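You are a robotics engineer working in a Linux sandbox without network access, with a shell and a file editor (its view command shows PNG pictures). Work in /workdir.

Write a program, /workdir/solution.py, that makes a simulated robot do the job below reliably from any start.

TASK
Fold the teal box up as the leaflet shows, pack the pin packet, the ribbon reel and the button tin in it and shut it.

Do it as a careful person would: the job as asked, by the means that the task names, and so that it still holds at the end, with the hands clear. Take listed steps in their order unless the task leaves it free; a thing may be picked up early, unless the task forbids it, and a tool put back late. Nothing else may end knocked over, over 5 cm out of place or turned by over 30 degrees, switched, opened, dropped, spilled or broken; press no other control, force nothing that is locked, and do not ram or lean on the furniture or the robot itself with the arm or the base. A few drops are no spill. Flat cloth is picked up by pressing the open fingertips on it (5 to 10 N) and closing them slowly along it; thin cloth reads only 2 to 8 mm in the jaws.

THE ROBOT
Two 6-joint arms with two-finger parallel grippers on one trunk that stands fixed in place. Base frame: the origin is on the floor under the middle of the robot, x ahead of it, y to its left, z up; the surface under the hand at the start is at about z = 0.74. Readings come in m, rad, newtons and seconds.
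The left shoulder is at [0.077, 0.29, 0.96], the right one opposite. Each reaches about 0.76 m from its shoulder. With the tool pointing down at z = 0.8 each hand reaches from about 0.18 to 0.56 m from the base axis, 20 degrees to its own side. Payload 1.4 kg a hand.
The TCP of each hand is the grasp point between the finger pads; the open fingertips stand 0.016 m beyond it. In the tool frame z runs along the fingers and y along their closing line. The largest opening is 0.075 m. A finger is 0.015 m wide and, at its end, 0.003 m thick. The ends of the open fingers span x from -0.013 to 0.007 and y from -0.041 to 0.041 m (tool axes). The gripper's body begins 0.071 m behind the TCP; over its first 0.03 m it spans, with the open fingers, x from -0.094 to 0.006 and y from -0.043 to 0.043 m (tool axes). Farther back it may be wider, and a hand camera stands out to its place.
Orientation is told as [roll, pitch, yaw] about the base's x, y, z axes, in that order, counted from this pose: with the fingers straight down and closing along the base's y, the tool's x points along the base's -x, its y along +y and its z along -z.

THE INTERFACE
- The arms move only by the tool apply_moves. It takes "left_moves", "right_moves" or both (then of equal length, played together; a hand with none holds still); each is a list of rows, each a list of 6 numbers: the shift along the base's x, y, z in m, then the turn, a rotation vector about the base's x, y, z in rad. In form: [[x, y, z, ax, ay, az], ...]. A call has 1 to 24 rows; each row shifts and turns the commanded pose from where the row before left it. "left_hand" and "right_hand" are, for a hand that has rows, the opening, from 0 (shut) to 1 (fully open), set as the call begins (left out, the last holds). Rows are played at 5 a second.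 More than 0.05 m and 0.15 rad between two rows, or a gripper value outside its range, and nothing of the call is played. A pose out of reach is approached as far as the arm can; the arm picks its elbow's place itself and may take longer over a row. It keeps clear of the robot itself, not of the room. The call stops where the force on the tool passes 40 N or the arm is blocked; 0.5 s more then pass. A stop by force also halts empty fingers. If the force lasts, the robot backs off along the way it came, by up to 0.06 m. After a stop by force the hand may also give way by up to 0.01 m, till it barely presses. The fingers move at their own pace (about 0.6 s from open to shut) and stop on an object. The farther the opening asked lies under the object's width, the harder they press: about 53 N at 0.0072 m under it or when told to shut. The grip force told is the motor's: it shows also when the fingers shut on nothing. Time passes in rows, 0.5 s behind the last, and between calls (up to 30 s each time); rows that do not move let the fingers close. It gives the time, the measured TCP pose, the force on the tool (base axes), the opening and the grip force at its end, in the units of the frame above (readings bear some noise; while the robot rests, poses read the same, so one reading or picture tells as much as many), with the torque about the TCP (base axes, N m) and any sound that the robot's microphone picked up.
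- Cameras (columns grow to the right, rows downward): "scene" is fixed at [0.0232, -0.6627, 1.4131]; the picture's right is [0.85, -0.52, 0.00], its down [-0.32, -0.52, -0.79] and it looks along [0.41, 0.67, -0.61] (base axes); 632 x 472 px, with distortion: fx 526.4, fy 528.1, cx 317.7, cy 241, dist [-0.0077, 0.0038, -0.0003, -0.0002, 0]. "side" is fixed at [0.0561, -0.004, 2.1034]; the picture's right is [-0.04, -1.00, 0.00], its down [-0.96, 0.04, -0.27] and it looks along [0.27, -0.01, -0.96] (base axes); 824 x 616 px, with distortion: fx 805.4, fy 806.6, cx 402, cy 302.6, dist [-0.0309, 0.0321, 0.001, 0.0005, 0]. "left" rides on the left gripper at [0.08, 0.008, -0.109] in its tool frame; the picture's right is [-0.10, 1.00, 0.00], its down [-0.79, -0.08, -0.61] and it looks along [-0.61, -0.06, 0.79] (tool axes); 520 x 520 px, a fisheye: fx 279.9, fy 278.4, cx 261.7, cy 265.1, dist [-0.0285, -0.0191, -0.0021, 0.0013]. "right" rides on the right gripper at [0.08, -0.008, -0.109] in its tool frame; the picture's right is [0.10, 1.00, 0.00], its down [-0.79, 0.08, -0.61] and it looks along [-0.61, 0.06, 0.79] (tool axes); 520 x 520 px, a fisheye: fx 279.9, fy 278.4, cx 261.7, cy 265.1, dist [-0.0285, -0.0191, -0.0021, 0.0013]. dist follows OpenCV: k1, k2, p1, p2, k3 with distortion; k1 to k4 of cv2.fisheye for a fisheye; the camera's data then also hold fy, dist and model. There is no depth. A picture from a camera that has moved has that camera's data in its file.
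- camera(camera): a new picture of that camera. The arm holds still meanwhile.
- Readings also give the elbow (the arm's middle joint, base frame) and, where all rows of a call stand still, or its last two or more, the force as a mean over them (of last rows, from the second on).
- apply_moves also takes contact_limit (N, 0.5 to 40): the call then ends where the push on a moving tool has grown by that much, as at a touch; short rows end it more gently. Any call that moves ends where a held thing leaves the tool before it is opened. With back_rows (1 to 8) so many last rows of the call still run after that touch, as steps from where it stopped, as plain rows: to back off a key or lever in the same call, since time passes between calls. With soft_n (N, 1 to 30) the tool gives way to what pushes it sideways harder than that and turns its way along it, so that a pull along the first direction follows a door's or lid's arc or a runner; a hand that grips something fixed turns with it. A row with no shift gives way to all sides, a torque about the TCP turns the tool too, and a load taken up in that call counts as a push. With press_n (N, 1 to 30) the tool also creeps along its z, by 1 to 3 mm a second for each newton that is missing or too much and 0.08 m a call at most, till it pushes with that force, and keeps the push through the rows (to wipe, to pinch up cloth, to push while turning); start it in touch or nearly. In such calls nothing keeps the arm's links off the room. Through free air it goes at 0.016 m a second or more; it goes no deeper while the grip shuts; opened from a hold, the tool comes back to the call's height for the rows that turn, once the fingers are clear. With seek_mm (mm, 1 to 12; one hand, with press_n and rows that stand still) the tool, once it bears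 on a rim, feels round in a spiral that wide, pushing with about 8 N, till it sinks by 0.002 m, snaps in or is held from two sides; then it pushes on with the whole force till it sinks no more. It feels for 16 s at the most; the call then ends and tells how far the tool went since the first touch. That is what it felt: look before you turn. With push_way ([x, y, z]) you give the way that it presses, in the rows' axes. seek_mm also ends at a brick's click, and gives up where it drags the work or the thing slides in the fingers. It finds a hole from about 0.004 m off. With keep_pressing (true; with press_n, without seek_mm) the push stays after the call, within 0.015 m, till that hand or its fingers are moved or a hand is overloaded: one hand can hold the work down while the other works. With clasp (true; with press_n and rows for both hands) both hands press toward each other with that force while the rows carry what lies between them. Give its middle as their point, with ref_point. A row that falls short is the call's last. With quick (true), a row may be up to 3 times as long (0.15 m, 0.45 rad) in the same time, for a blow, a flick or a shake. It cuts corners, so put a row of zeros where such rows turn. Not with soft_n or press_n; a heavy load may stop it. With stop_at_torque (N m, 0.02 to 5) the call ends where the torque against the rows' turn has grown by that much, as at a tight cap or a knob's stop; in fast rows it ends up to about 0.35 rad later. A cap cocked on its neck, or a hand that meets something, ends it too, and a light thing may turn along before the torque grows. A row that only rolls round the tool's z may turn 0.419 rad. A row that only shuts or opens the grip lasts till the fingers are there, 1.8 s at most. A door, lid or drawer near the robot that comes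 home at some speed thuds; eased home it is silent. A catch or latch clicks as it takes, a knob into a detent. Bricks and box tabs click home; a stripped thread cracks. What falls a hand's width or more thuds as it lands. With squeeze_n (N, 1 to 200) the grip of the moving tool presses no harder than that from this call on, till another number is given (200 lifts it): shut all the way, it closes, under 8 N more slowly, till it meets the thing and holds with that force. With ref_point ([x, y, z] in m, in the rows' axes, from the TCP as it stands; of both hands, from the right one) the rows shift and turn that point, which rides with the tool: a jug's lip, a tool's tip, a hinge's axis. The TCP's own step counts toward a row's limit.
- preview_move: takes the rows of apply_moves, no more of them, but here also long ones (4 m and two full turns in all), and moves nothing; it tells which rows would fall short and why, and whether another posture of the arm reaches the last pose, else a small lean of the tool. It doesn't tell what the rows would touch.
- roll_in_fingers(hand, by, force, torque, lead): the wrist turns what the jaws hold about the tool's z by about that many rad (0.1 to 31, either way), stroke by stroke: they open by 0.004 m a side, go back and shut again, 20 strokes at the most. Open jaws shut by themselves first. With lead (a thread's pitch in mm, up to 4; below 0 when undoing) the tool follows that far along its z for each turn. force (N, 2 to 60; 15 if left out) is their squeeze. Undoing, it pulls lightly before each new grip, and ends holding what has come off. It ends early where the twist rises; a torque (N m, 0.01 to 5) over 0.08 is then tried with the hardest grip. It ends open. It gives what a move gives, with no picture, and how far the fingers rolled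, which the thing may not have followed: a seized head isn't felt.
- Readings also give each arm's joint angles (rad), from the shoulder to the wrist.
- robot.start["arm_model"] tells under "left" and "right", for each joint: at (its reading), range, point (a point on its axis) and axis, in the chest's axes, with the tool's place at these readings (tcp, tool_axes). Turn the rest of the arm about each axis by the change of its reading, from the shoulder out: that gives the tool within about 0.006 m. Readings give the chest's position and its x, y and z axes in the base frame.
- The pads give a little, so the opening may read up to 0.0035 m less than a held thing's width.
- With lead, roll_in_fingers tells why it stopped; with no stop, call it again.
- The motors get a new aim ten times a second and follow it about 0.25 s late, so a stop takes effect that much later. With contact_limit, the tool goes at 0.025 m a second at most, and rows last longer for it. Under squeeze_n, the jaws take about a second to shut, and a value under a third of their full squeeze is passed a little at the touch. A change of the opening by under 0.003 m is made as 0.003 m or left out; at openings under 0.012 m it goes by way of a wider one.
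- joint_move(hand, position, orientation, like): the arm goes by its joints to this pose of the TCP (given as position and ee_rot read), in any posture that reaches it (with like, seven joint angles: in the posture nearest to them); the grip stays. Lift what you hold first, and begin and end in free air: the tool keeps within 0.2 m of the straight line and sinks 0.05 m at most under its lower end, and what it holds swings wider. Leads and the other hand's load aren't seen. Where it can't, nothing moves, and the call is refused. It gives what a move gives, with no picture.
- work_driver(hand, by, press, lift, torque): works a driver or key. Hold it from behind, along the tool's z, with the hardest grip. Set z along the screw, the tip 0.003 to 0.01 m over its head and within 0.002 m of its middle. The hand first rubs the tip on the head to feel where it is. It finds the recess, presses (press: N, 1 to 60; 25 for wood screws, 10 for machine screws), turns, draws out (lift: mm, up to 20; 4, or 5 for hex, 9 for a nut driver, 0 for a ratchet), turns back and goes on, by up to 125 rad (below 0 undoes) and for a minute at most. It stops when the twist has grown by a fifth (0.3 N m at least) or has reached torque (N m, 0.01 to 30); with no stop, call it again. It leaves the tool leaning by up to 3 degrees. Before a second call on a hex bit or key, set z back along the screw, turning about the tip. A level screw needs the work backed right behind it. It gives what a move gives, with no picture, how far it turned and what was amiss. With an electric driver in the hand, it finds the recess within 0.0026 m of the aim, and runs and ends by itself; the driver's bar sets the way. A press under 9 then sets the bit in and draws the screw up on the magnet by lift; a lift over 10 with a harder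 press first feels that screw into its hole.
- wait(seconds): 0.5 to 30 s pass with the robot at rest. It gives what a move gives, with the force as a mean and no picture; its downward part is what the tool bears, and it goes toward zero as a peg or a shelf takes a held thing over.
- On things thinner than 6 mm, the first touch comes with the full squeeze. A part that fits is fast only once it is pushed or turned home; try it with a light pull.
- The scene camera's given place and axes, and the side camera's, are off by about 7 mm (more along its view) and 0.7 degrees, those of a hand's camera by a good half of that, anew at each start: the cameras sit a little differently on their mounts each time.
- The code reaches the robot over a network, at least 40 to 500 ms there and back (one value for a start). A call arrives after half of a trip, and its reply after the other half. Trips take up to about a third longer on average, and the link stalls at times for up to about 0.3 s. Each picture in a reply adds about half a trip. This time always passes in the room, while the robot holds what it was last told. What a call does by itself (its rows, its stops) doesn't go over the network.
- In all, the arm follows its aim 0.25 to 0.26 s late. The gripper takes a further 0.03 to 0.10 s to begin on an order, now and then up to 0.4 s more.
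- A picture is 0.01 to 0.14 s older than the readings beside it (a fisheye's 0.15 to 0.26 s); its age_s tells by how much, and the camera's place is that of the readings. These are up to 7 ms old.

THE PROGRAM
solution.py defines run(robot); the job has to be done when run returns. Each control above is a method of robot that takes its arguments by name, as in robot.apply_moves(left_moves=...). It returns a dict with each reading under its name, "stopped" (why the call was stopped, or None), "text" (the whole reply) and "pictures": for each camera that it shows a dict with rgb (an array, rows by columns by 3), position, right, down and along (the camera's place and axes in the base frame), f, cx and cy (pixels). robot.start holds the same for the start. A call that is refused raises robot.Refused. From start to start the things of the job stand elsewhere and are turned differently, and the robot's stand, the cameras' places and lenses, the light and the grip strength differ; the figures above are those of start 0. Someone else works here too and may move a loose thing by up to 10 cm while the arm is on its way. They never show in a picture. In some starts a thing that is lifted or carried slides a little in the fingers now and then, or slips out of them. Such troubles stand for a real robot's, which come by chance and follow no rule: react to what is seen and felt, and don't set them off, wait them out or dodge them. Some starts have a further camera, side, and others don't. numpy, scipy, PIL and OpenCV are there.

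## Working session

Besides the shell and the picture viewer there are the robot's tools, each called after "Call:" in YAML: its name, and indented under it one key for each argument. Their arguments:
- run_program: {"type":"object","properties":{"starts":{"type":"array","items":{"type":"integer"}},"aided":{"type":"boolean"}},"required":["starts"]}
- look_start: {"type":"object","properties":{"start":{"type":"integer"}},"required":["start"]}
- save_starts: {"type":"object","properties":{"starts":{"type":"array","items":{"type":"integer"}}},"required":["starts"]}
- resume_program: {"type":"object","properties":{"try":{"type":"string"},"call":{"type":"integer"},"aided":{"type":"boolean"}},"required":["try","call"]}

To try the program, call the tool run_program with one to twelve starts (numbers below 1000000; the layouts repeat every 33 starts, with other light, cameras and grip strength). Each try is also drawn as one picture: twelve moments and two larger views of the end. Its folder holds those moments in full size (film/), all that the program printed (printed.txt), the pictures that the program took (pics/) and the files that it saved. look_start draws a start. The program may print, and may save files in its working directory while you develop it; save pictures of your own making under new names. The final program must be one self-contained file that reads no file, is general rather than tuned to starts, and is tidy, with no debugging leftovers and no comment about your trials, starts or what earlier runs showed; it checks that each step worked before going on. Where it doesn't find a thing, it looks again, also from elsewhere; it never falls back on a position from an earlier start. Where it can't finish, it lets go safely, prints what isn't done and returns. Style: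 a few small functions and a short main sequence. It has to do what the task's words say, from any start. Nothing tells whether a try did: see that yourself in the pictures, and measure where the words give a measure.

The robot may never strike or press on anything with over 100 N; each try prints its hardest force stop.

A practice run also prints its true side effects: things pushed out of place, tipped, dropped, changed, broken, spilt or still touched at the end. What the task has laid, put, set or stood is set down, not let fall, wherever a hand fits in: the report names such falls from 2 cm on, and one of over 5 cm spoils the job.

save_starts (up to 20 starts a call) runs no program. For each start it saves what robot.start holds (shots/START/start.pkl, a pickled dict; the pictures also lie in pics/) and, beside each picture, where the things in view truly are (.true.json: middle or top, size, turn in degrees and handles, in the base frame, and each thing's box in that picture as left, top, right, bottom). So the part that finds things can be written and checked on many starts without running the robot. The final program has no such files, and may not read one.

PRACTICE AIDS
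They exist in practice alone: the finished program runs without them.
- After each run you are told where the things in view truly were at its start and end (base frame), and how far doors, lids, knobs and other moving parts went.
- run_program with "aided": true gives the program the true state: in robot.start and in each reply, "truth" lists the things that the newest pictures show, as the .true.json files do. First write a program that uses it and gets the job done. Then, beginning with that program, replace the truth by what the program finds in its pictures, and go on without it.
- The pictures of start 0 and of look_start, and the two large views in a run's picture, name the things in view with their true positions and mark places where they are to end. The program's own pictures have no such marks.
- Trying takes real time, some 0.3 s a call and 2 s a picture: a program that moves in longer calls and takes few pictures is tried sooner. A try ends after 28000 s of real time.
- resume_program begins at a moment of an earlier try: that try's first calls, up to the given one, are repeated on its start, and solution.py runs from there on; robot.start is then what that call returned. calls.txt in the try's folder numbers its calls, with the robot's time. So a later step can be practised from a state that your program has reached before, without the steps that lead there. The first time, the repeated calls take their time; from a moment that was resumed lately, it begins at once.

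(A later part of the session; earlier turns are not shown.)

```bash
cd /workdir; cat src/a_base.py src/b_arm.py src/c_cam.py src/d_box.py
```

```text
import cv2
import numpy as np
from scipy.linalg import block_diag
from scipy.ndimage import map_coordinates
from scipy.optimize import least_squares
from scipy.spatial.transform import Rotation

# Lengths are in mm, hinge angles in degrees, joint angles in rad, poses are 4 x 4 matrices.
HANDS = ("left", "right")
TABLE, TABLE_FAR = 740.0, 780.0
X, Y, Z = np.eye(3)
DOWN = np.diag([-1.0, 1.0, -1.0])


class Trouble(Exception):
    """A step that could not be done."""


# ---------------------------------------------------------------- geometry

def turn(vector):
    return cv2.Rodrigues(np.asarray(vector, float))[0]


def turn_of(rotation):
    return Rotation.from_matrix(rotation).as_rotvec()


def spin(axis, degrees):
    return turn(np.asarray(axis, float) * np.radians(degrees))


def pose(position=(0, 0, 0), rotation=np.eye(3)):
    out = np.eye(4)
    out[:3, :3], out[:3, 3] = rotation, position
    return out


def about(point, rotation):
    return pose(point - rotation @ point, rotation)


def inverse(frame):
    return pose(-frame[:3, :3].T @ frame[:3, 3], frame[:3, :3].T)


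def carry(frame, points):
    return np.asarray(points, float) @ frame[:3, :3].T + frame[:3, 3]


def unit(vector):
    return np.asarray(vector, float) / np.maximum(np.linalg.norm(vector, axis=-1, keepdims=True), 1e-9)


def between(a, b, share):
    return pose(a[:3, 3] + share * (b[:3, 3] - a[:3, 3]),
                turn(share * turn_of(b[:3, :3] @ a[:3, :3].T)) @ a[:3, :3])


def step_between(a, b):
    return np.r_[b[:3, 3] - a[:3, 3], turn_of(b[:3, :3] @ a[:3, :3].T)]


def nudged(frame, step):
    return pose(frame[:3, 3] + step[:3], turn(step[3:]) @ frame[:3, :3])



def distance(a, b):
    """How far apart two poses are, in mm; a turn counts as it moves a point 150 mm out."""
    step = step_between(a, b)
    return max(np.linalg.norm(step[:3]), 150 * np.linalg.norm(step[3:]))


def raised(tool, height):
    return pose(height * Z) @ tool


def drawn_back(tool, length):
    return tool @ pose(-length * Z)


def sin(degrees):
    return np.sin(np.radians(degrees))


def cos(degrees):
    return np.cos(np.radians(degrees))


def heading(vector):
    return np.degrees(np.arctan2(vector[1], vector[0]))

# ---------------------------------------------------------------- arms

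LIMITS = np.array([[-2.5, -1.536, 0.035, -1.536, -1.536, -2.059], [2.5, 2.059, 3.054, 1.536, 1.536, 2.059]])
AXES = np.array([Z, Y, Y, Y, X, Z])
LINKS = np.array([(20, 0, 0), (0, 0, 264), (-60, 0, 245), (0, 0, 74), (0, 0, 0), (44, 0, 166.3)])
STIFFNESS = 1000 * np.array([80.0, 80, 80, 10, 10, 10])   # N mm / rad
FRICTION = np.array([7.0, 21, 16, 15, 16, 15]) / 1000     # rad that a joint trails its command
OPEN = 75.0
TIP = np.array([0, 0, 16.0])
# Balls (x, y, z, radius) round a hand, in its tool frame.
HAND_BALLS = np.array([(x, y, -78, 27) for x in (-18, -70) for y in (-38, 0, 38)] + [
    (-44, 0, -125, 40), (-44, 0, -170, 42), (35, 0, -118, 22), (80, 0, -118, 28), (-24, 0, -40, 30), (-8, 0, -12, 15)])


def pushing(tool, force, at=TIP, torque=(0, 0, 0)):
    """A stop of a route where the tool's point at pushes with a force."""
    return tool, np.r_[force, np.cross(tool[:3, :3] @ at, force) + torque]


def split(stop):
    return stop if isinstance(stop, tuple) else (stop, np.zeros(6))


def clearance(these, those):
    return (np.linalg.norm(these[:, None, :3] - those[:, :3], axis=-1) - these[:, 3:] - those[:, 3]).min()


def hand_at(point, along, closing, at=TIP):
    """The tool pose that has its point at there, with the fingers along one way and closing along another."""
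    z = unit(along)
    y = unit(closing - z * (z @ closing))
    rotation = np.c_[np.cross(y, z), y, z]
    return pose(point - rotation @ at, rotation)


class Arm:
    """Kinematics of one arm, with what is known of its friction and of its reading's error."""

    def __init__(self, name, start):
        self.name = name
        self.base = 1000 * np.array(start["chest position"]) + (60, 300 if name == "left" else -300, 0)
        self.error, self.mount = np.zeros(6), None
        self.read(start)
        self.begin_at(self.joints)

    def begin_at(self, joints):
        self.aim, self.sent, self.command = joints.copy(), joints.copy(), self.forward(joints)
        self.way, self.load, self.trail = np.zeros(6), np.zeros(6), np.array([FRICTION, -FRICTION])
        self.adrift = False

    def read(self, reply):
        rotation = Rotation.from_euler("xyz", reply[self.name + "_ee_rot"]).as_matrix() @ DOWN
        self.joints = self.solve(pose(1000 * np.array(reply[self.name + "_position"]), rotation))[0]
        self.gap = 1000 * reply[self.name + "_finger_gap"]
        self.force = np.array(reply[self.name + "_wrist_force"])

    def chain(self, joints):
        """The point and the axis of each joint, and the tool's pose."""
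        points, axes, rotation = [self.base], [], np.eye(3)
        for axis, link, angle in zip(AXES, LINKS, joints):
            axes.append(rotation @ axis)
            rotation = rotation @ turn(axis * angle)
            points.append(points[-1] + rotation @ link)
        return np.array(points[:-1]), np.array(axes), pose(points[-1], rotation)

    def forward(self, joints):
        return self.chain(joints)[2]

    def solve(self, tool):
        """Joint angles for a tool pose, and how far (rad) they keep from their limits."""
        x, y, z = carry(tool, -LINKS[5]) - self.base
        swivel = np.arctan2(y, x)
        wrist = turn(-swivel * Z) @ tool[:3, :3]
        pitch = np.arctan2(wrist[0, 2], wrist[2, 2]) % (2 * np.pi)
        out, up = np.hypot(x, y) - LINKS[0, 0] - LINKS[3, 2] * np.sin(pitch), z - LINKS[3, 2] * np.cos(pitch)
        upper, fore = np.linalg.norm(LINKS[1:3], axis=1)
        stretch = (out ** 2 + up ** 2 - upper ** 2 - fore ** 2) / (2 * upper * fore)
        bend = np.arccos(np.clip(stretch, -1, 1))
        shoulder = np.arctan2(out, up) - np.arctan2(fore * np.sin(bend), upper + fore * np.cos(bend))
        elbow = bend - np.arctan2(LINKS[2, 0], LINKS[2, 2])
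        joints = np.array([swivel, shoulder, elbow, pitch - shoulder - elbow,
                           -np.arcsin(np.clip(wrist[1, 2], -1, 1)), np.arctan2(wrist[1, 0], wrist[1, 1])])
        return joints, min((joints - LIMITS[0]).min(), (LIMITS[1] - joints).min(), 2 * (0.98 - stretch))

    def balls(self, joints):
        points, _, tool = self.chain(joints)
        return np.r_[np.c_[carry(tool, HAND_BALLS[:, :3]), HAND_BALLS[:, 3]],
                     np.c_[np.linspace(points[2], points[3], 6), [42] * 6]]

    def room(self, stops, obstacles):
        """How far (rad, or their like) a route keeps from the joints' ends, the robot's stand and some balls."""
        least = np.inf
        for stop in stops:
            joints, room = self.solve(split(stop)[0])
            balls = self.balls(joints)
            x, y, z = (balls[:, :3] - self.base).T
            stand = np.linalg.norm(np.maximum([x - 115, np.abs(balls[:, 1]) - 435, z + 48], 0), axis=0)
            column = np.hypot(np.hypot(x, y), np.maximum(z - 80, 0)) - 65
            least = min(least, room, ((np.minimum(stand, column) - balls[:, 3]).min() - 8) / 150,
                        clearance(balls, obstacles) / 150)
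        return least

    def where(self):
        return self.forward(self.joints + self.error)

    def goal(self):
        return self.forward(self.aim + self.error)

    def row(self, target, load):
        """The row that brings the tool to a true pose, where it exerts load (force, torque about the TCP)."""
        true = self.solve(target)[0]
        aim = true - self.error
        self.way = np.clip(self.way + (aim - self.aim) / 0.001, -1, 1)
        self.aim, self.load = aim, load
        points, axes, _ = self.chain(true)
        torque = np.cross(axes, target[:3, 3] - points) @ load[:3] + axes @ load[3:]
        lead = np.where(self.way > 0, self.trail[0], self.trail[1]) * np.abs(self.way)
        bend = torque / STIFFNESS
        bend /= max(1, np.linalg.norm(bend @ axes) / 0.29, np.linalg.norm(bend @ np.cross(axes, target[:3, 3] - points)) / 112)
        self.sent = np.clip(aim + lead + bend, LIMITS[0] + 0.01, LIMITS[1] - 0.01)
        command = self.forward(self.sent)
        step, self.command = step_between(self.command, command), command
        return step * [0.001, 0.001, 0.001, 1, 1, 1]

    def learn_friction(self, before):
        moved = self.joints - before
        for side, ran in enumerate([(moved > 0.004) & (self.way > 0.99), (moved < -0.004) & (self.way < -0.99)]):
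            change = np.clip(self.sent - self.joints - self.trail[side], -0.008, 0.008)
            self.trail[side] += 0.4 * change * ran

    def line(self, stops, speed=15.0):
        """Rows along straight lines through stops, each a pose or a (pose, load); speed is in mm a row."""
        here, load, path = self.goal(), self.load, []
        for stop in stops:
            target, push = split(stop)
            count = 1 + int(max(distance(here, target), 3 * np.linalg.norm((push - load)[:3])) / speed)
            path += [(between(here, target, k / count), load + (push - load) * k / count)
                     for k in range(1, count + 1)]
            here, load = target, push
        return path

    def swing(self, target):
        """Rows through free air that turn each joint evenly, and never sink under the lower end."""
        first, last = self.aim + self.error, self.solve(target)[0]
        floor = min(self.goal()[2, 3], target[2, 3])
        count = 2 + int(max(np.abs(last - first).max() / 0.13, np.linalg.norm((target - self.goal())[:3, 3]) / 40))
        tools = [self.forward(joints) for joints in np.linspace(first, last, count)[1:]]
        highs = [raised(tool, max(0, floor - tool[2, 3])) for tool in tools]
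        return [split(high if self.solve(high)[1] > 0 else tool) for tool, high in zip(tools, highs)]


class Rig:
    """Both arms and their cameras."""

    def __init__(self, robot):
        self.robot, self.reply = robot, robot.start
        self.arms = {name: Arm(name, robot.start) for name in HANDS}

    def take_in(self, reply):
        self.reply = reply
        for arm in self.arms.values():
            arm.read(reply)

    def play(self, hand, path, gap=None, rest=0, free=False, **options):
        """Run a list of (pose, load), one a row; free tells that the hand touches nothing on the way."""
        arm, rows = self.arms[hand], []
        if min(arm.solve(tool)[1] for tool, _ in path) < -0.03:
            raise Trouble(f"a pose is out of the {hand} hand's reach")
        for tool, load in path:
            step = arm.row(tool, load)
            parts = 1 + int(max(np.linalg.norm(step[:3]) / 0.048, np.linalg.norm(step[3:]) / 0.145))
            rows += [(step / parts).tolist()] * parts
        rows += [[0.0] * 6] * rest
        if gap is not None:
            options[hand + "_hand"] = float(np.clip(gap / OPEN, 0, 1))
        before = arm.joints
        for first in range(0, len(rows), 24):
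            self.take_in(self.robot.apply_moves(**{hand + "_moves": rows[first:first + 24]}, **options))
            if self.reply["stopped"] or "out of reach" in self.reply["text"]:
                arm.begin_at(arm.joints)
                arm.adrift = True
                raise Trouble("a move was cut short: " + str(self.reply["stopped"] or "out of reach"))
        if free:
            arm.learn_friction(before)

    def move(self, hand, *stops, speed=15.0, **options):
        self.play(hand, self.arms[hand].line(stops, speed), **options)

    def grip(self, hand, gap, squeeze=200, rest=0):
        """Work the fingers where the hand is, and tell how far they stay apart."""
        arm = self.arms[hand]
        self.play(hand, [(arm.goal(), arm.load)], gap, rest, squeeze_n=squeeze)
        return arm.gap

    def wait(self, seconds):
        self.take_in(self.robot.wait(seconds=seconds))

    def travel(self, hand, target, over=65, **options):
        """Go through free air to a pose, with the fingertips at least so high over the table on the way."""
        arm = self.arms[hand]
        start, end = (raised(tool, max(0, TABLE + over - carry(tool, TIP)[2])) for tool in (arm.goal(), target))
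        if distance(arm.goal(), target) > 35:
            if distance(arm.goal(), start) > 8:
                self.move(hand, start, speed=25)
            self.play(hand, arm.swing(end), rest=1, free=True, **options)
        if distance(arm.goal(), target) > 0.1:
            self.move(hand, target, rest=1, free=True, **options)
        self.settle(hand)

    def settle(self, hand, within=2.0):
        """Creep in free air till the readings agree with the goal."""
        arm = self.arms[hand]
        target = arm.goal()
        if arm.adrift:
            self.realign(hand)
        for _ in range(3):
            if distance(arm.where(), target) < within:
                return
            short, arm.aim = arm.sent - arm.joints, arm.joints.copy()
            for side, stuck in enumerate([short > arm.trail[0], short < arm.trail[1]]):
                arm.trail[side] += np.clip(short - arm.trail[side], -0.008, 0.008) * stuck
            self.move(hand, target, speed=6, rest=1, free=True)

    def realign(self, hand):
        """After a stop the robot's command is not known exactly: set it anew."""
        arm = self.arms[hand]
        tool = arm.forward(arm.aim)
        angles = Rotation.from_matrix(tool[:3, :3] @ DOWN).as_euler("xyz")
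        try:
            reply = self.robot.joint_move(hand=hand, position=(tool[:3, 3] / 1000).tolist(), orientation=angles.tolist())
        except self.robot.Refused:
            return
        self.take_in(reply)
        arm.begin_at(arm.aim)

# ---------------------------------------------------------------- cameras

class View:
    """A hand camera's picture; card is 1 on the teal box, 0 on the robot's dark parts and -1 elsewhere."""

    def __init__(self, picture):
        self.lens, self.rgb = picture, np.asarray(picture["rgb"])
        self.colour = cv2.GaussianBlur(self.rgb.astype(np.float32), (0, 0), 0.6)
        grey = np.median(self.colour[455:500, 225:295], axis=(0, 1))   # the gripper's body
        self.colour *= grey.mean() / grey
        red, green, blue = np.moveaxis(self.colour, -1, 0)
        self.teal = (green + blue - 2 * red) / (red + green + blue + 30)
        dull = (np.abs(self.teal - 0.01) < 0.12) & (self.colour.max(-1) < 1.9 * grey.mean() + 10)
        square = np.ones((5, 5), np.uint8)
        self.blind = cv2.dilate(cv2.morphologyEx(dull.astype(np.uint8), cv2.MORPH_OPEN, square), square)
        self.card = np.where(self.teal > 0.14, 1, self.blind - 1.0).astype(np.float32)

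    def project(self, points, camera):
        """Pixels of points, for a camera's pose (x right, y down, z along the view)."""
        lens, k = self.lens, self.lens["dist"]
        x, y, z = np.moveaxis(carry(inverse(camera), points), -1, 0)
        radius = np.maximum(np.hypot(x, y), 1e-9)
        angle = np.arctan2(radius, z)
        scale = angle * np.polyval([k[3], k[2], k[1], k[0], 1], np.minimum(angle ** 2, 2.5)) / radius
        return np.stack([lens["f"] * x * scale + lens["cx"], lens["fy"] * y * scale + lens["cy"]], -1)

    def across(self, points, tangents, camera):
        """Pixels of points on an edge, and the edge's normals in the picture."""
        pixels = self.project(points, camera)
        along = unit(self.project(points + 0.5 * tangents, camera) - pixels)
        return pixels, np.c_[along[:, 1], -along[:, 0]]

    def sample(self, image, pixels):
        if image.ndim == 3:
            return np.stack([self.sample(image[..., k], pixels) for k in range(3)], -1)
        return map_coordinates(image, [pixels[..., 1], pixels[..., 0]], order=1)


def peaks(strength, offsets):
    """Place and height of the highest peak in each row."""
    best, rows = np.clip(strength.argmax(1), 1, strength.shape[1] - 2), np.arange(len(strength))
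    a, b, c = (strength[rows, best + k] for k in (-1, 0, 1))
    shift = np.clip(0.5 * (a - c) / np.minimum(a - 2 * b + c, -1e-3), -1, 1)
    return offsets[best] + shift * (offsets[1] - offsets[0]), b


def finger_edges():
    """Points and tangents of the open fingers' outline as the hand's camera sees it, in the tool frame."""
    lines = [[(6, 40.3, 15), (6, 44.7, -10)], [(6, 46.4, -15), (6, 60.8, -50)], [(6, 37.9, 15.5), (6, 39.5, 15.5)],
             [(-6.5, 37.5, 14), (-18.7, 37.5, 0)], [(-18.7, 37.5, 0), (-34.8, 37.5, -25)]]
    points, tangents = [], []
    for a, b in np.concatenate([lines, np.array(lines) * [1, -1, 1]]):
        count = 3 + int(np.linalg.norm(b - a) / 2.5)
        points += list(np.linspace(a, b, count))
        tangents += [unit(b - a)] * count
    return np.array(points), np.array(tangents)


def find_mount(view, name):
    """The pose of a hand's camera in its tool frame, from the open fingers in its picture."""
    s = 1 if name == "right" else -1
    axes = np.array([[0.0975 * s, 0.9952, 0], [-0.787, 0.0771 * s, -0.6121], [-0.6092, 0.0596 * s, 0.7908]]).T
    built, shift = pose([80, -8 * s, -109], turn(turn_of(axes))), np.zeros(6)
    points, tangents = finger_edges()
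    for reach in (14, 10, 7, 5, 3, 2, 2):
        pixels, normals = view.across(points, tangents, nudged(built, shift))
        offsets = np.arange(-reach - 0.5, reach + 0.6, 0.5)
        colours = view.sample(view.colour, pixels[:, None] + normals[:, None] * offsets[:, None])
        change = colours[:, 2:] - colours[:, :-2]
        offset, height = peaks(np.linalg.norm(change - 0.7 * change.mean(-1, keepdims=True), axis=-1), offsets[1:-1])
        found, normals = pixels + normals * offset[:, None], normals * (height > 4)[:, None]
        fit = least_squares(lambda x: np.r_[((view.project(points, nudged(built, x)) - found) * normals).sum(1),
                                            x[:3] / 4, x[3:] / 0.005],
                            shift, loss="soft_l1", f_scale=0.5, x_scale=[1, 1, 1, 0.01, 0.01, 0.01])
        shift = fit.x
    return nudged(built, shift), np.mean(np.minimum(np.abs(fit.fun[:-6]), 2) + (height <= 4))


# ---------------------------------------------------------------- the box

# The box's frame: the origin is under the middle of its bottom, y runs toward the lid, z up.
CARD = 2.7
MIDDLE = np.array([0, 65.0, 0])


def both_ways(half):
    return half + [(-x, y) for x, y in reversed(half)]


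def blank_panels():
    """For each panel of the flat blank: its parent, a point of its crease, the way away from it, its outline."""
    panels = {
        "bottom": (None, (0, 0), (0, 1), both_ways([(81.5, -76.6), (81.5, 76.6)])),
        "front": ("bottom", (0, -76.6), (0, -1), both_ways([(82.6, -119.7), (82.6, -76.6)])),
        "rim": ("front", (0, -119.7), (0, -1), both_ways([(78.6, -126.4), (78.8, -119.7)])),
        "inner": ("rim", (0, -126.4), (0, -1), both_ways([(27, -166.3), (29, -169), (61, -169), (63, -166.3),
                                                          (75.7, -166.3), (78.6, -126.4)])),
        "back": ("bottom", (0, 76.6), (0, 1), both_ways([(81.5, 76.6), (81.5, 119.7)])),
        "lid": ("back", (0, 119.7), (0, 1), both_ways([(77.1, 119.7), (77.1, 262.7)])),
        "flap": ("lid", (0, 262.7), (0, 1), both_ways([(72.7, 262.7), (60.5, 298.5)])),
    }
    for side, s in (("left", -1), ("right", 1)):
        for name, parent, (x, y), (dx, dy), outline in [
            ("side", "bottom", (81.5, 0), (1, 0), [(81.5, -73.2), (124.6, -73.2), (124.6, 73.2), (81.5, 73.2)]),
            ("front ear", side + " side", (103.5, -73.2), (0, -1),
             [(84.7, -73.2), (84.7, -127.3), (112, -127.3), (122.6, -107), (122.6, -73.2)]),
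            ("back ear", side + " side", (103.5, 73.2), (0, 1),
             [(84.7, 73.2), (122.6, 73.2), (122.6, 104), (112.5, 124.5), (84.7, 124.5)]),
            ("wing", "lid", (77.1, 191.2), (1, 0),
             [(77.1, 126), (86.5, 130), (97, 140), (104, 150), (112, 166.5), (112, 244), (77.1, 257.5)]),
        ]:
            panels[f"{side} {name}"] = (parent, (s * x, y), (s * dx, dy), [(s * u, v) for u, v in outline[::s]])
    return panels


PANELS = blank_panels()
HINGES = list(PANELS)[1:]


def crease(name):
    """A panel's own frame in the flat blank: x along its crease, y away from it, z to its inner face."""
    _, point, away, _ = PANELS[name]
    away = np.r_[away, 0.0]
    return pose(np.r_[point, CARD / 2], np.c_[np.cross(away, Z), away, Z])


CREASES = {name: crease(name) for name in PANELS}
JOINTS = {name: inverse(CREASES[PANELS[name][0]]) @ CREASES[name] for name in HINGES}
OUTLINES = {name: carry(inverse(CREASES[name]), np.c_[panel[3], [CARD / 2] * len(panel[3])])[:, :2]
            for name, panel in PANELS.items()}


class Box:
    """Where the box is believed to be, and how far each crease is folded."""

    def __init__(self, place, angles=None):
        self.place = np.array(place, float)
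        self.angles = dict(angles or dict.fromkeys(HINGES, 0.0))

    def frame(self):
        return pose([self.place[0], self.place[1], TABLE], spin(Z, self.place[2]))

    def bent(self, angles):
        return Box(self.place, {**self.angles, **angles})

    def moved(self, place):
        return Box(place, self.angles)

    def panels(self):
        frames = {"bottom": self.frame() @ CREASES["bottom"]}
        for name in HINGES:
            frames[name] = frames[PANELS[name][0]] @ JOINTS[name] @ pose(rotation=spin(X, self.angles[name]))
        return frames

    def hinge(self, name):
        """The frame that a panel has when its own crease is flat."""
        return self.bent({name: 0.0}).panels()[name]


def centred(box, middle, yaw):
    """The box turned to yaw, with the middle of its blank at a point."""
    return box.moved(np.r_[(middle[:2] - (spin(Z, yaw) @ MIDDLE)[:2]), yaw])


def lineage(name):
    return [name] + lineage(PANELS[name][0]) if name else []
```

```bash
cd /workdir; cat src/e_see.py src/f_goods.py src/g_job.py
```

```text
# ---------------------------------------------------------------- seeing the box

def hull_sides(outline):
    hull = cv2.convexHull(outline.astype(np.float32))[:, 0].astype(float)
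    along = unit(np.roll(hull, -1, 0) - hull)
    out = np.c_[along[:, 1], -along[:, 0]]
    return out, (hull * out).sum(1)


def border_points(name, spacing=4.0):
    """Points round a panel in its own frame, the outward normals there, and which lie on cut edges."""
    outline, points, normals = OUTLINES[name], [], []
    for a, b in zip(outline, np.roll(outline, -1, 0)):
        length = np.linalg.norm(b - a)
        if length > 6:
            along, count = (b - a) / length, int(length / spacing)
            points += [a + along * (1.5 + (length - 3) * (k + 0.5) / count) for k in range(count)]
            normals += [(along[1], -along[0])] * count
    points, cut = np.pad(points, ((0, 0), (0, 1))), np.ones(len(points), bool)
    for other in HINGES:
        if name in (other, PANELS[other][0]):
            x, y, _ = (points if other == name else carry(inverse(JOINTS[other]), points)).T
            root = OUTLINES[other][np.abs(OUTLINES[other][:, 1]) < 0.1, 0]
            cut &= (np.abs(y) > 0.1) | (x < root.min()) | (x > root.max())
    return points, np.pad(normals, ((0, 0), (0, 1))), cut


HULLS = {name: hull_sides(OUTLINES[name]) for name in PANELS}
BORDERS = {name: border_points(name) for name in PANELS}


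def outline_points(box):
    return np.concatenate([carry(frame, BORDERS[name][0]) for name, frame in box.panels().items()])


def first_hit(frames, eye, points):
    """How far along the ray from eye to each point (1 is at the point) the box is first met."""
    nearest = np.full(len(points), np.inf)
    for name, frame in frames.items():
        start, rays = carry(inverse(frame), eye), (points - eye) @ frame[:3, :3]
        for face in (-CARD / 2, CARD / 2):
            share = (face - start[2]) / (rays[:, 2] + 1e-9)
            beyond = (start[:2] + share[:, None] * rays[:, :2]) @ HULLS[name][0].T - HULLS[name][1]
            nearest = np.where((share > 0) & (beyond.max(1) < 0), np.minimum(nearest, share), nearest)
    return nearest


def box_edges(box, view, camera):
    """Where teal should end in a picture: the panel, the place in it, the pixel and the way out of the teal."""
    frames, eye, parts = box.panels(), camera[:3, 3], []
    for index, (name, frame) in enumerate(frames.items()):
        points, out, cut = BORDERS[name]
        seen_from = carry(inverse(frame), eye)
        rays, near = seen_from - points, np.sign(seen_from[2]) * CARD / 2 * Z
        width = CARD * view.lens["f"] * (unit(rays) * out).sum(1) / np.linalg.norm(rays, axis=1)
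        along = np.cross(Z, out)
        aside = unit(np.cross(along, rays))
        aside *= np.sign((aside * out).sum(1))[:, None]
        parts.append([np.full(len(points), index), cut, width, points + near, points - near,
                      carry(frame, points + near), carry(frame, points - near),
                      along @ frame[:3, :3].T, aside @ frame[:3, :3].T])
    panel, cut, width, near, far, near_at, far_at, along, aside = (np.concatenate(part) for part in zip(*parts))
    rim = np.where((width > 0)[:, None], far_at, near_at)
    distance = np.linalg.norm(rim - eye, axis=1)
    beyond = rim + aside * (2.5 * distance / view.lens["f"])[:, None]
    hits = first_hit(frames, eye, np.r_[beyond, (rim + beyond) / 2, near_at - 0.3 * aside]).reshape(3, -1)
    behind, before = (hits[:2].min(0) - 1) * distance, (hits[2] - 1) * distance
    clear, shown = np.isinf(behind), (behind > 6) & (before > -6)
    brown = shown & cut & (width > 1.2)
    outer = ~cut & (width > 0)
    keep = np.r_[(shown & clear & ~outer) | brown, (shown & clear & outer) | (brown & ~clear)]
    world, way = np.r_[near_at, far_at], np.r_[aside, np.where(clear[:, None], aside, -aside)]
    pixels, normals = view.across(world, np.r_[along, along], camera)
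    normals *= np.sign(((view.project(world + way, camera) - pixels) * normals).sum(1))[:, None]
    keep &= (pixels > 3).all(1) & (pixels < np.array(view.rgb.shape[1::-1]) - 4).all(1)
    keep &= view.sample(view.blind, pixels) == 0
    return np.r_[panel, panel][keep], np.r_[near, far][keep], pixels[keep], normals[keep]


def teal_ends(view, pixels, normals, reach):
    """For each pixel, how far along its normal the teal ends, and whether it does so within reach."""
    offsets = np.arange(-reach - 2, reach + 2.1, 0.5)
    line = pixels[:, None] + normals[:, None] * offsets[:, None]
    teal, red = view.sample(view.teal, line), view.sample(view.colour[..., 0], line)
    drop = teal[:, :-8] - np.minimum(teal[:, 8:], teal[:, 6:-2])
    border = (teal[:, :-8] > 0.16) & (drop > 0.13) & (view.sample(view.blind, line[:, 4:-4]) == 0)
    rise = np.minimum((red[:, 5:-3] - red[:, 3:-5]) / (red[:, 4:-4] + 100), 0.5)
    offset, height = peaks(rise * border * (1 - 0.4 * (offsets[4:-4] / reach) ** 2), offsets[4:-4])
    return offset, height > 0.025


def agreement(box, view, camera):
    """For each panel, how many of its edge points the picture bears out, and how many it does not."""
    panel, _, pixels, normals = box_edges(box, view, camera)
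    found = teal_ends(view, pixels, normals, 1.5)[1]
    return np.array([np.bincount(panel[which], minlength=len(PANELS)) for which in (found, ~found)])


def table_points(middle, half, cell, height):
    steps = np.arange(-half, half + 0.1, cell)
    return np.stack(np.broadcast_arrays(middle[0] + steps[:, None], middle[1] + steps, height), -1)


def search_box(box, view, camera, reach, yaws, cell=3.0):
    """The place, within reach and among these turns, where the box's outline covers the most teal."""
    half, middle = 258.0, carry(box.frame(), MIDDLE)
    points = table_points(middle, half + reach, cell, TABLE + CARD)
    seen = view.sample(view.card, view.project(points, camera)) * (points[..., 0] < TABLE_FAR)
    eye, best = camera[:3, 3], (-np.inf, box)
    for yaw in yaws:
        trial = centred(box, middle, box.place[2] + yaw)
        mask = np.zeros((int(2 * half / cell) + 1,) * 2, np.uint8)
        for name, frame in trial.panels().items():
            rays = carry(frame, np.pad(OUTLINES[name], ((0, 0), (0, 1)))) - eye
            shadow = eye + rays * ((TABLE + CARD - eye[2]) / np.minimum(rays[:, 2], -20))[:, None]
            cv2.fillPoly(mask, [np.round(16 * (shadow - middle + half)[:, 1::-1] / cell).astype(np.int32)], 1, shift=4)
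        scores = cv2.matchTemplate(seen.astype(np.float32), mask.astype(np.float32), cv2.TM_CCORR)
        shift = cell * np.array(np.unravel_index(scores.argmax(), scores.shape)) - reach
        if scores.max() > best[0]:
            best = scores.max(), box.moved(trial.place + np.r_[shift, 0])
    return best[1]


def state_of(error, box):
    return np.r_[error, box.place, [box.angles[name] for name in HINGES]]


def box_of(state):
    return Box(state[6:9], dict(zip(HINGES, state[9:])))


def fit_state(state, prior, spreads, view, camera_at, reaches, ignored=()):
    """Fit the arm's errors, the box's place and its hinges to a picture; also gives what the picture alone says."""
    def misses(trial):
        frames = np.array(list(box_of(trial).panels().values()))[panel]
        world = np.einsum("kij,kj->ki", frames[:, :3, :3], local) + frames[:, :3, 3]
        return ((view.project(world, camera_at(trial[:6])) - found) * normals).sum(1)

    for reach in reaches:
        panel, local, pixels, normals = box_edges(box_of(state), view, camera_at(state[:6]))
        offset, good = teal_ends(view, pixels, normals, reach)
        good &= ~np.isin(np.array(list(PANELS))[panel], ignored)
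        panel, local, normals = panel[good], local[good], normals[good]
        found = pixels[good] + normals * offset[good, None]
        miss = misses(state)
        slope = np.array([(misses(state + 1e-4 * e) - miss) / 1e-4 if e @ spreads else 0 * miss
                          for e in np.eye(len(state))]).T
        miss, trial = miss + slope @ (prior - state), state
        for scale in np.maximum(reach * np.array([0.6, 0.4, 0.3, 0.2, 0.15, 0.15]), 0.7):
            weight = 1 / (1 + ((miss + slope @ (trial - prior)) / scale) ** 2) ** 2 / max(1.5, scale) ** 2
            stiffness, pull = slope.T @ (weight[:, None] * slope), -slope.T @ (weight * miss)
            trial = prior + spreads ** 2 * np.linalg.solve(np.eye(len(state)) + stiffness * spreads ** 2, pull)
        state = trial
    return state, stiffness, pull + stiffness @ prior


def fold_choices(name):
    if name in ("rim", "inner"):
        return [{"rim": share * total, "inner": (1 - share) * total}
                for share, most in ((0.1, 60), (0.48, 185)) for total in range(0, most, 5)]
    return [{name: angle} for angle in range(-32 if "ear" in name else 0, 128, 4)]


def review_folds(box, view, camera, unsure):
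    """Try other angles for the hinges that are unsure, and for those whose panels the picture belies."""
    def merit(choice, counts):
        change = sum(abs(angle - box.angles[name]) for name, angle in choice.items())
        return counts[0].sum() - counts[1].sum() - 0.08 * change

    counts = agreement(box, view, camera)
    for name in [name for name in HINGES + HINGES[:1] * ("front" in unsure) if name != "rim"]:
        agreed, refuted = counts[:, list(PANELS).index(name)]
        if name in unsure or refuted > max(8, agreed):
            choice, new = max(((choice, agreement(box.bent(choice), view, camera)) for choice in fold_choices(name)),
                              key=lambda trial: merit(*trial))
            gain = merit(choice, new) - merit({}, counts)
            if gain > 0 and name in unsure or gain > 16 and new[0].sum() > counts[0].sum() + 6:
                box, counts = box.bent(choice), new
    return box


def see_box(box, view, camera_at, error, error_spread, unsure):
    """Match the box to a picture; unsure are the hinges that have just been worked."""
    ignored = [name for name in HINGES if set(lineage(name)) & set(unsure)]
    prior, spreads = state_of(error, box), np.r_[error_spread, 30, 30, 10, [0] * len(HINGES)]
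    state = fit_state(prior, prior, spreads, view, camera_at, (24, 14, 8, 5, 3), ignored)[0]
    agreed, refuted = agreement(box_of(state), view, camera_at(state[:6])).sum(1)
    if agreed > 0.6 * refuted:
        state[9:] = prior[9:] = state_of(error, review_folds(box_of(state), view, camera_at(state[:6]), unsure))[9:]
    spreads[9:] = [6 if name in unsure else 2.5 * (abs(angle) > 4) for name, angle in zip(HINGES, state[9:])]
    state, stiffness, pull = fit_state(state, prior, spreads, view, camera_at, (5, 3, 2, 2))
    agreed, refuted = agreement(box_of(state), view, camera_at(state[:6])).sum(1)
    return agreed / (agreed + refuted + 15), prior[9:], spreads[9:], stiffness, pull


# ---------------------------------------------------------------- seeing the goods

PACKET, REEL, TIN = "pin packet", "ribbon reel", "button tin"
SIZES = {PACKET: (90, 42), REEL: (50, 50), TIN: (49, 49)}
TALL, TRAY = 20.0, 6.0


def colour_mark(name, colours):
    """How much each pixel looks like the packet's red stripe, the reel's pink or the tin's yellow."""
    red, green, blue = np.moveaxis(colours / (colours.sum(-1, keepdims=True) + 30), -1, 0)
    if name == PACKET:
        return np.clip((np.minimum(red - green, red + blue - 2 * green) - 0.06) / 0.1, 0, 1)
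    if name == REEL:
        return np.maximum(np.clip((np.minimum(red, blue) - green - 0.005) / 0.03, 0, 1), 0.6 * (colours.min(-1) > 228))
    return np.clip((np.minimum(2 * green - red - blue, red - blue) - 0.03) / 0.07, 0, 1)


def edge_ways(image):
    """The direction of the edge at each pixel as cosine and sine of twice its angle, faded where it is weak."""
    du, dv = (cv2.Sobel(image, cv2.CV_32F, *order).reshape(*image.shape[:2], -1) / 8 for order in ((0, 1), (1, 0)))
    uu, vv, uv = (du * du).sum(-1), (dv * dv).sum(-1), (du * dv).sum(-1)
    return np.stack([uu - vv, 2 * uv], -1) / (uu + vv + 0.03 ** 2)[..., None]


def top_template(name, yaw, cell):
    """The outline of a thing's top, and where its colour mark lies."""
    x, y, _ = np.moveaxis(table_points((0, 0), 54, cell, 0.0) @ spin(Z, yaw), -1, 0)
    length, width = SIZES[name]
    if name == PACKET:
        beyond, mark = np.maximum(np.abs(x) - length / 2, np.abs(y) - width / 2), (np.abs(x) < 42) & (np.abs(y + 17) < 3)
    else:
        beyond = np.hypot(x, y) - width / 2
        mark = (beyond < -3) - 0.5 * (np.abs(beyond - 14) < 3)
    band = np.clip(1 - np.abs(beyond) / (1.5 * cell), 0, 1)
    outline = edge_ways(beyond.astype(np.float32)) * band[..., None] / band.sum()
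    return outline.astype(np.float32), (mark / (mark > 0).sum()).astype(np.float32)


def match_top(name, view, camera, middle, reach, yaws, cell):
    points = table_points(middle, reach + 54, cell, middle[2] + TALL / 2)
    colours = cv2.GaussianBlur(view.sample(view.colour, view.project(points, camera)), (0, 0), 0.7)
    edges, marks = edge_ways(np.log(colours + 40) * (2 / cell)), colour_mark(name, colours) * (points[..., 0] < TABLE_FAR)
    best = (-np.inf, None)
    for yaw in yaws if name == PACKET else [0]:
        outline, mark = top_template(name, yaw, cell)
        scores = (cv2.matchTemplate(edges, outline, cv2.TM_CCORR)
                  * np.clip(2.5 * cv2.matchTemplate(marks.astype(np.float32), mark, cv2.TM_CCORR), 0, 1))
        if scores.max() > best[0]:
            shift = cell * np.array(np.unravel_index(scores.argmax(), scores.shape)) - reach
            best = scores.max(), (middle + np.r_[shift, 0], yaw)
    return best


def see_thing(name, view, camera, middle, reach):
    """How well a thing is seen within reach of a point, and its pose."""
    _, (middle, yaw) = match_top(name, view, camera, middle, reach, range(0, 360, 6), 2)
    score, (middle, yaw) = match_top(name, view, camera, middle, 5, yaw + np.arange(-4, 5), 1)
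    return score, pose(middle, spin(Z, yaw))


# ---------------------------------------------------------------- keeping track

BIAS = np.array([0.012, 0.012, 0.012, 0.05, 0.05, 0.05])         # rad that a joint's reading may be off throughout
PLAY = np.array([0.003, 0.005, 0.005, 0.012, 0.012, 0.012])      # and what a posture may add to that
LOOKOUTS = {"left": [(300, 220, 15, 0), (340, 90, 22, 35), (260, 330, 10, -35), (400, 180, 35, 0)],
            "right": [(290, -200, 15, 0), (330, -360, 15, 50), (300, -60, 15, -35), (400, -260, 35, 0)]}
PARKS = {"left": pose([250, 260, 960], DOWN), "right": pose([250, -420, 960], DOWN)}


def leaning(point, toward, lean, at=TIP, twist=0.0):
    """A hand that leans toward a side with its camera under it, and is then twisted about the vertical."""
    toward = unit(toward * (X + Y))
    tool = hand_at(point, -sin(lean) * toward - cos(lean) * Z, np.cross(toward, Z), at)
    return about(np.asarray(point, float), spin(Z, twist)) @ tool


class Job(Rig):
    """The rig with what it has seen: the box, the goods and the errors of its own readings."""

    def __init__(self, robot):
        super().__init__(robot)
        self.box, self.unsure, self.goods = Box((420, -150, -90)), (), {}
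        self.bias, self.doubt = np.zeros(12), np.diag(np.r_[BIAS, BIAS, 30, 30, 10] ** 2)
        self.seen_from, self.picture, self.mount_miss = None, None, dict.fromkeys(HANDS, np.inf)

    def take_in(self, reply):
        super().take_in(reply)
        self.seen_from = None

    def shoot(self, hand):
        """Take a picture; while the fingers are open it also tells how the camera is mounted."""
        arm, self.picture = self.arms[hand], View(self.robot.camera(camera=hand)["pictures"][hand])
        if self.mount_miss[hand] > 0.3 and arm.gap > OPEN - 1:
            mount, miss = find_mount(self.picture, hand)
            if miss < self.mount_miss[hand]:
                arm.mount, self.mount_miss[hand] = mount, miss
        return self.picture

    def look(self, hand, reach=120, turns=40):
        """Look at the box with a hand's camera and tell whether it was made out."""
        arm, view = self.arms[hand], self.shoot(hand)
        own = np.arange(6) + 6 * HANDS.index(hand)
        bias, spread = self.bias[own], np.sqrt(np.diag(self.doubt)[own] + PLAY ** 2)

        def camera_at(error):
            return arm.forward(arm.joints + error) @ arm.mount

        score, *sight = see_box(self.box, view, camera_at, bias, spread, self.unsure)
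        if score < 0.75:
            box = search_box(self.box, view, camera_at(bias), reach, np.arange(-turns, turns + 1, 4))
            box = search_box(box, view, camera_at(bias), 30, np.arange(-6, 7, 2))
            better, *other = see_box(box, view, camera_at, bias, spread, self.unsure)
            if better > max(score + 0.1, 0.55):
                score, sight, self.box = better, other, box
        self.score = score
        if score < 0.5:
            return False
        arm.error = self.absorb(own, *sight)
        self.unsure, self.seen_from = (), hand
        return True

    def absorb(self, own, angles, angle_spreads, stiffness, pull):
        """Weigh a sight against what was known, for a box that lay still, shifted a little or was moved."""
        mean = np.r_[self.bias, self.box.place, np.zeros(6), angles]
        unit_rows = np.eye(len(mean))
        to_state = np.r_[unit_rows[own] + unit_rows[15:21], unit_rows[12:15], unit_rows[21:]]
        stiffness, pull = to_state.T @ stiffness @ to_state, to_state.T @ (pull - stiffness @ to_state @ mean)
        trials = []
        for shift in (1, 7, 40):
            prior = block_diag(self.doubt + np.diag(np.r_[[0] * 12, shift, shift, shift / 2.5] ** 2),
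                               np.diag(np.r_[PLAY, angle_spreads] ** 2))
            gain = unit_rows + stiffness @ prior
            doubt = prior @ np.linalg.inv(gain)
            trials.append((pull @ doubt @ pull - np.linalg.slogdet(gain)[1], doubt))
        doubt = max(trials, key=lambda trial: trial[0])[1]
        mean = mean + doubt @ pull
        self.bias, self.doubt, self.box = mean[:12], doubt[:15, :15], box_of(to_state @ mean)
        self.box.place[2] = (self.box.place[2] + 290) % 360 - 290
        return (to_state @ mean)[:6]

    def lookout(self, hand, index):
        x, y, lean, twist = LOOKOUTS[hand][index]
        point = np.array([x, y, TABLE + 240])
        self.travel(hand, leaning(point, self.arms[hand].base - point, lean, twist=twist), gap=OPEN, squeeze_n=200)

    def find_box(self, hand):
        """Look for the box from high up, from one place after another."""
        for index in range(len(LOOKOUTS[hand])):
            self.lookout(hand, index)
            if self.look(hand, reach=240, turns=180):
                return
        raise Trouble("the box is not to be seen")

    def see(self, hand):
        if not self.look(hand):
            self.find_box(hand)

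    def hover(self, hand, target, **options):
        """Go to a pose over the box and look; if the box is not where it was, the step has to be planned anew."""
        before = self.box.frame()
        if self.seen_from != hand or distance(self.arms[hand].goal(), target) > 30:
            self.travel(hand, target, **options)
            self.see(hand)
        if distance(before, self.box.frame()) > 25 or distance(self.arms[hand].goal(), target) > 45:
            raise Trouble("the box has moved")

    def room(self, hand, stops):
        other = self.arms[HANDS[hand == "left"]]
        return self.arms[hand].room(stops, other.balls(other.joints + other.error) + [0, 0, 0, 12])

    def choose(self, hand, options, route):
        """The first of some options whose route has ample room, else the one with the most."""
        arm = self.arms[hand]

        def merit(index):
            stops = route(*options[index])
            twist = abs(arm.solve(split(stops[0])[0])[0][5] - arm.joints[5])
            return min(self.room(hand, stops), 0.2) - 0.1 * index / len(options) - 0.02 * twist

        best = options[max(range(len(options)), key=merit)]
        if self.room(hand, route(*best)) < -0.02:
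            raise Trouble(f"the {hand} hand has no room for a step")
        return best

    def let_go(self, hand):
        """Stop pushing, open the fingers and draw the hand back and up."""
        arm = self.arms[hand]
        here = arm.where()
        for stops in ([here], [drawn_back(here, 25)], [raised(drawn_back(here, 25), 45)]):
            try:
                self.move(hand, *stops, gap=OPEN, squeeze_n=200, speed=25)
            except Trouble:
                continue

    def park(self, hand):
        if distance(self.arms[hand].goal(), PARKS[hand]) > 30:
            if self.arms[hand].goal()[2, 3] < TABLE + 90:
                self.let_go(hand)
            self.travel(hand, PARKS[hand], gap=OPEN)

    def repeat(self, step, done, tries, hand="right"):
        """Do a step till it is seen to be done, and tell whether it is."""
        for _ in range(tries):
            if done():
                return True
            try:
                step()
            except Trouble as trouble:
                self.note(trouble)
                if self.seen_from != hand:
                    self.let_go(hand)
            if self.seen_from != hand:
                self.see(hand)
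        return done()

    def note(self, trouble):
        print("trying again:", trouble)
```

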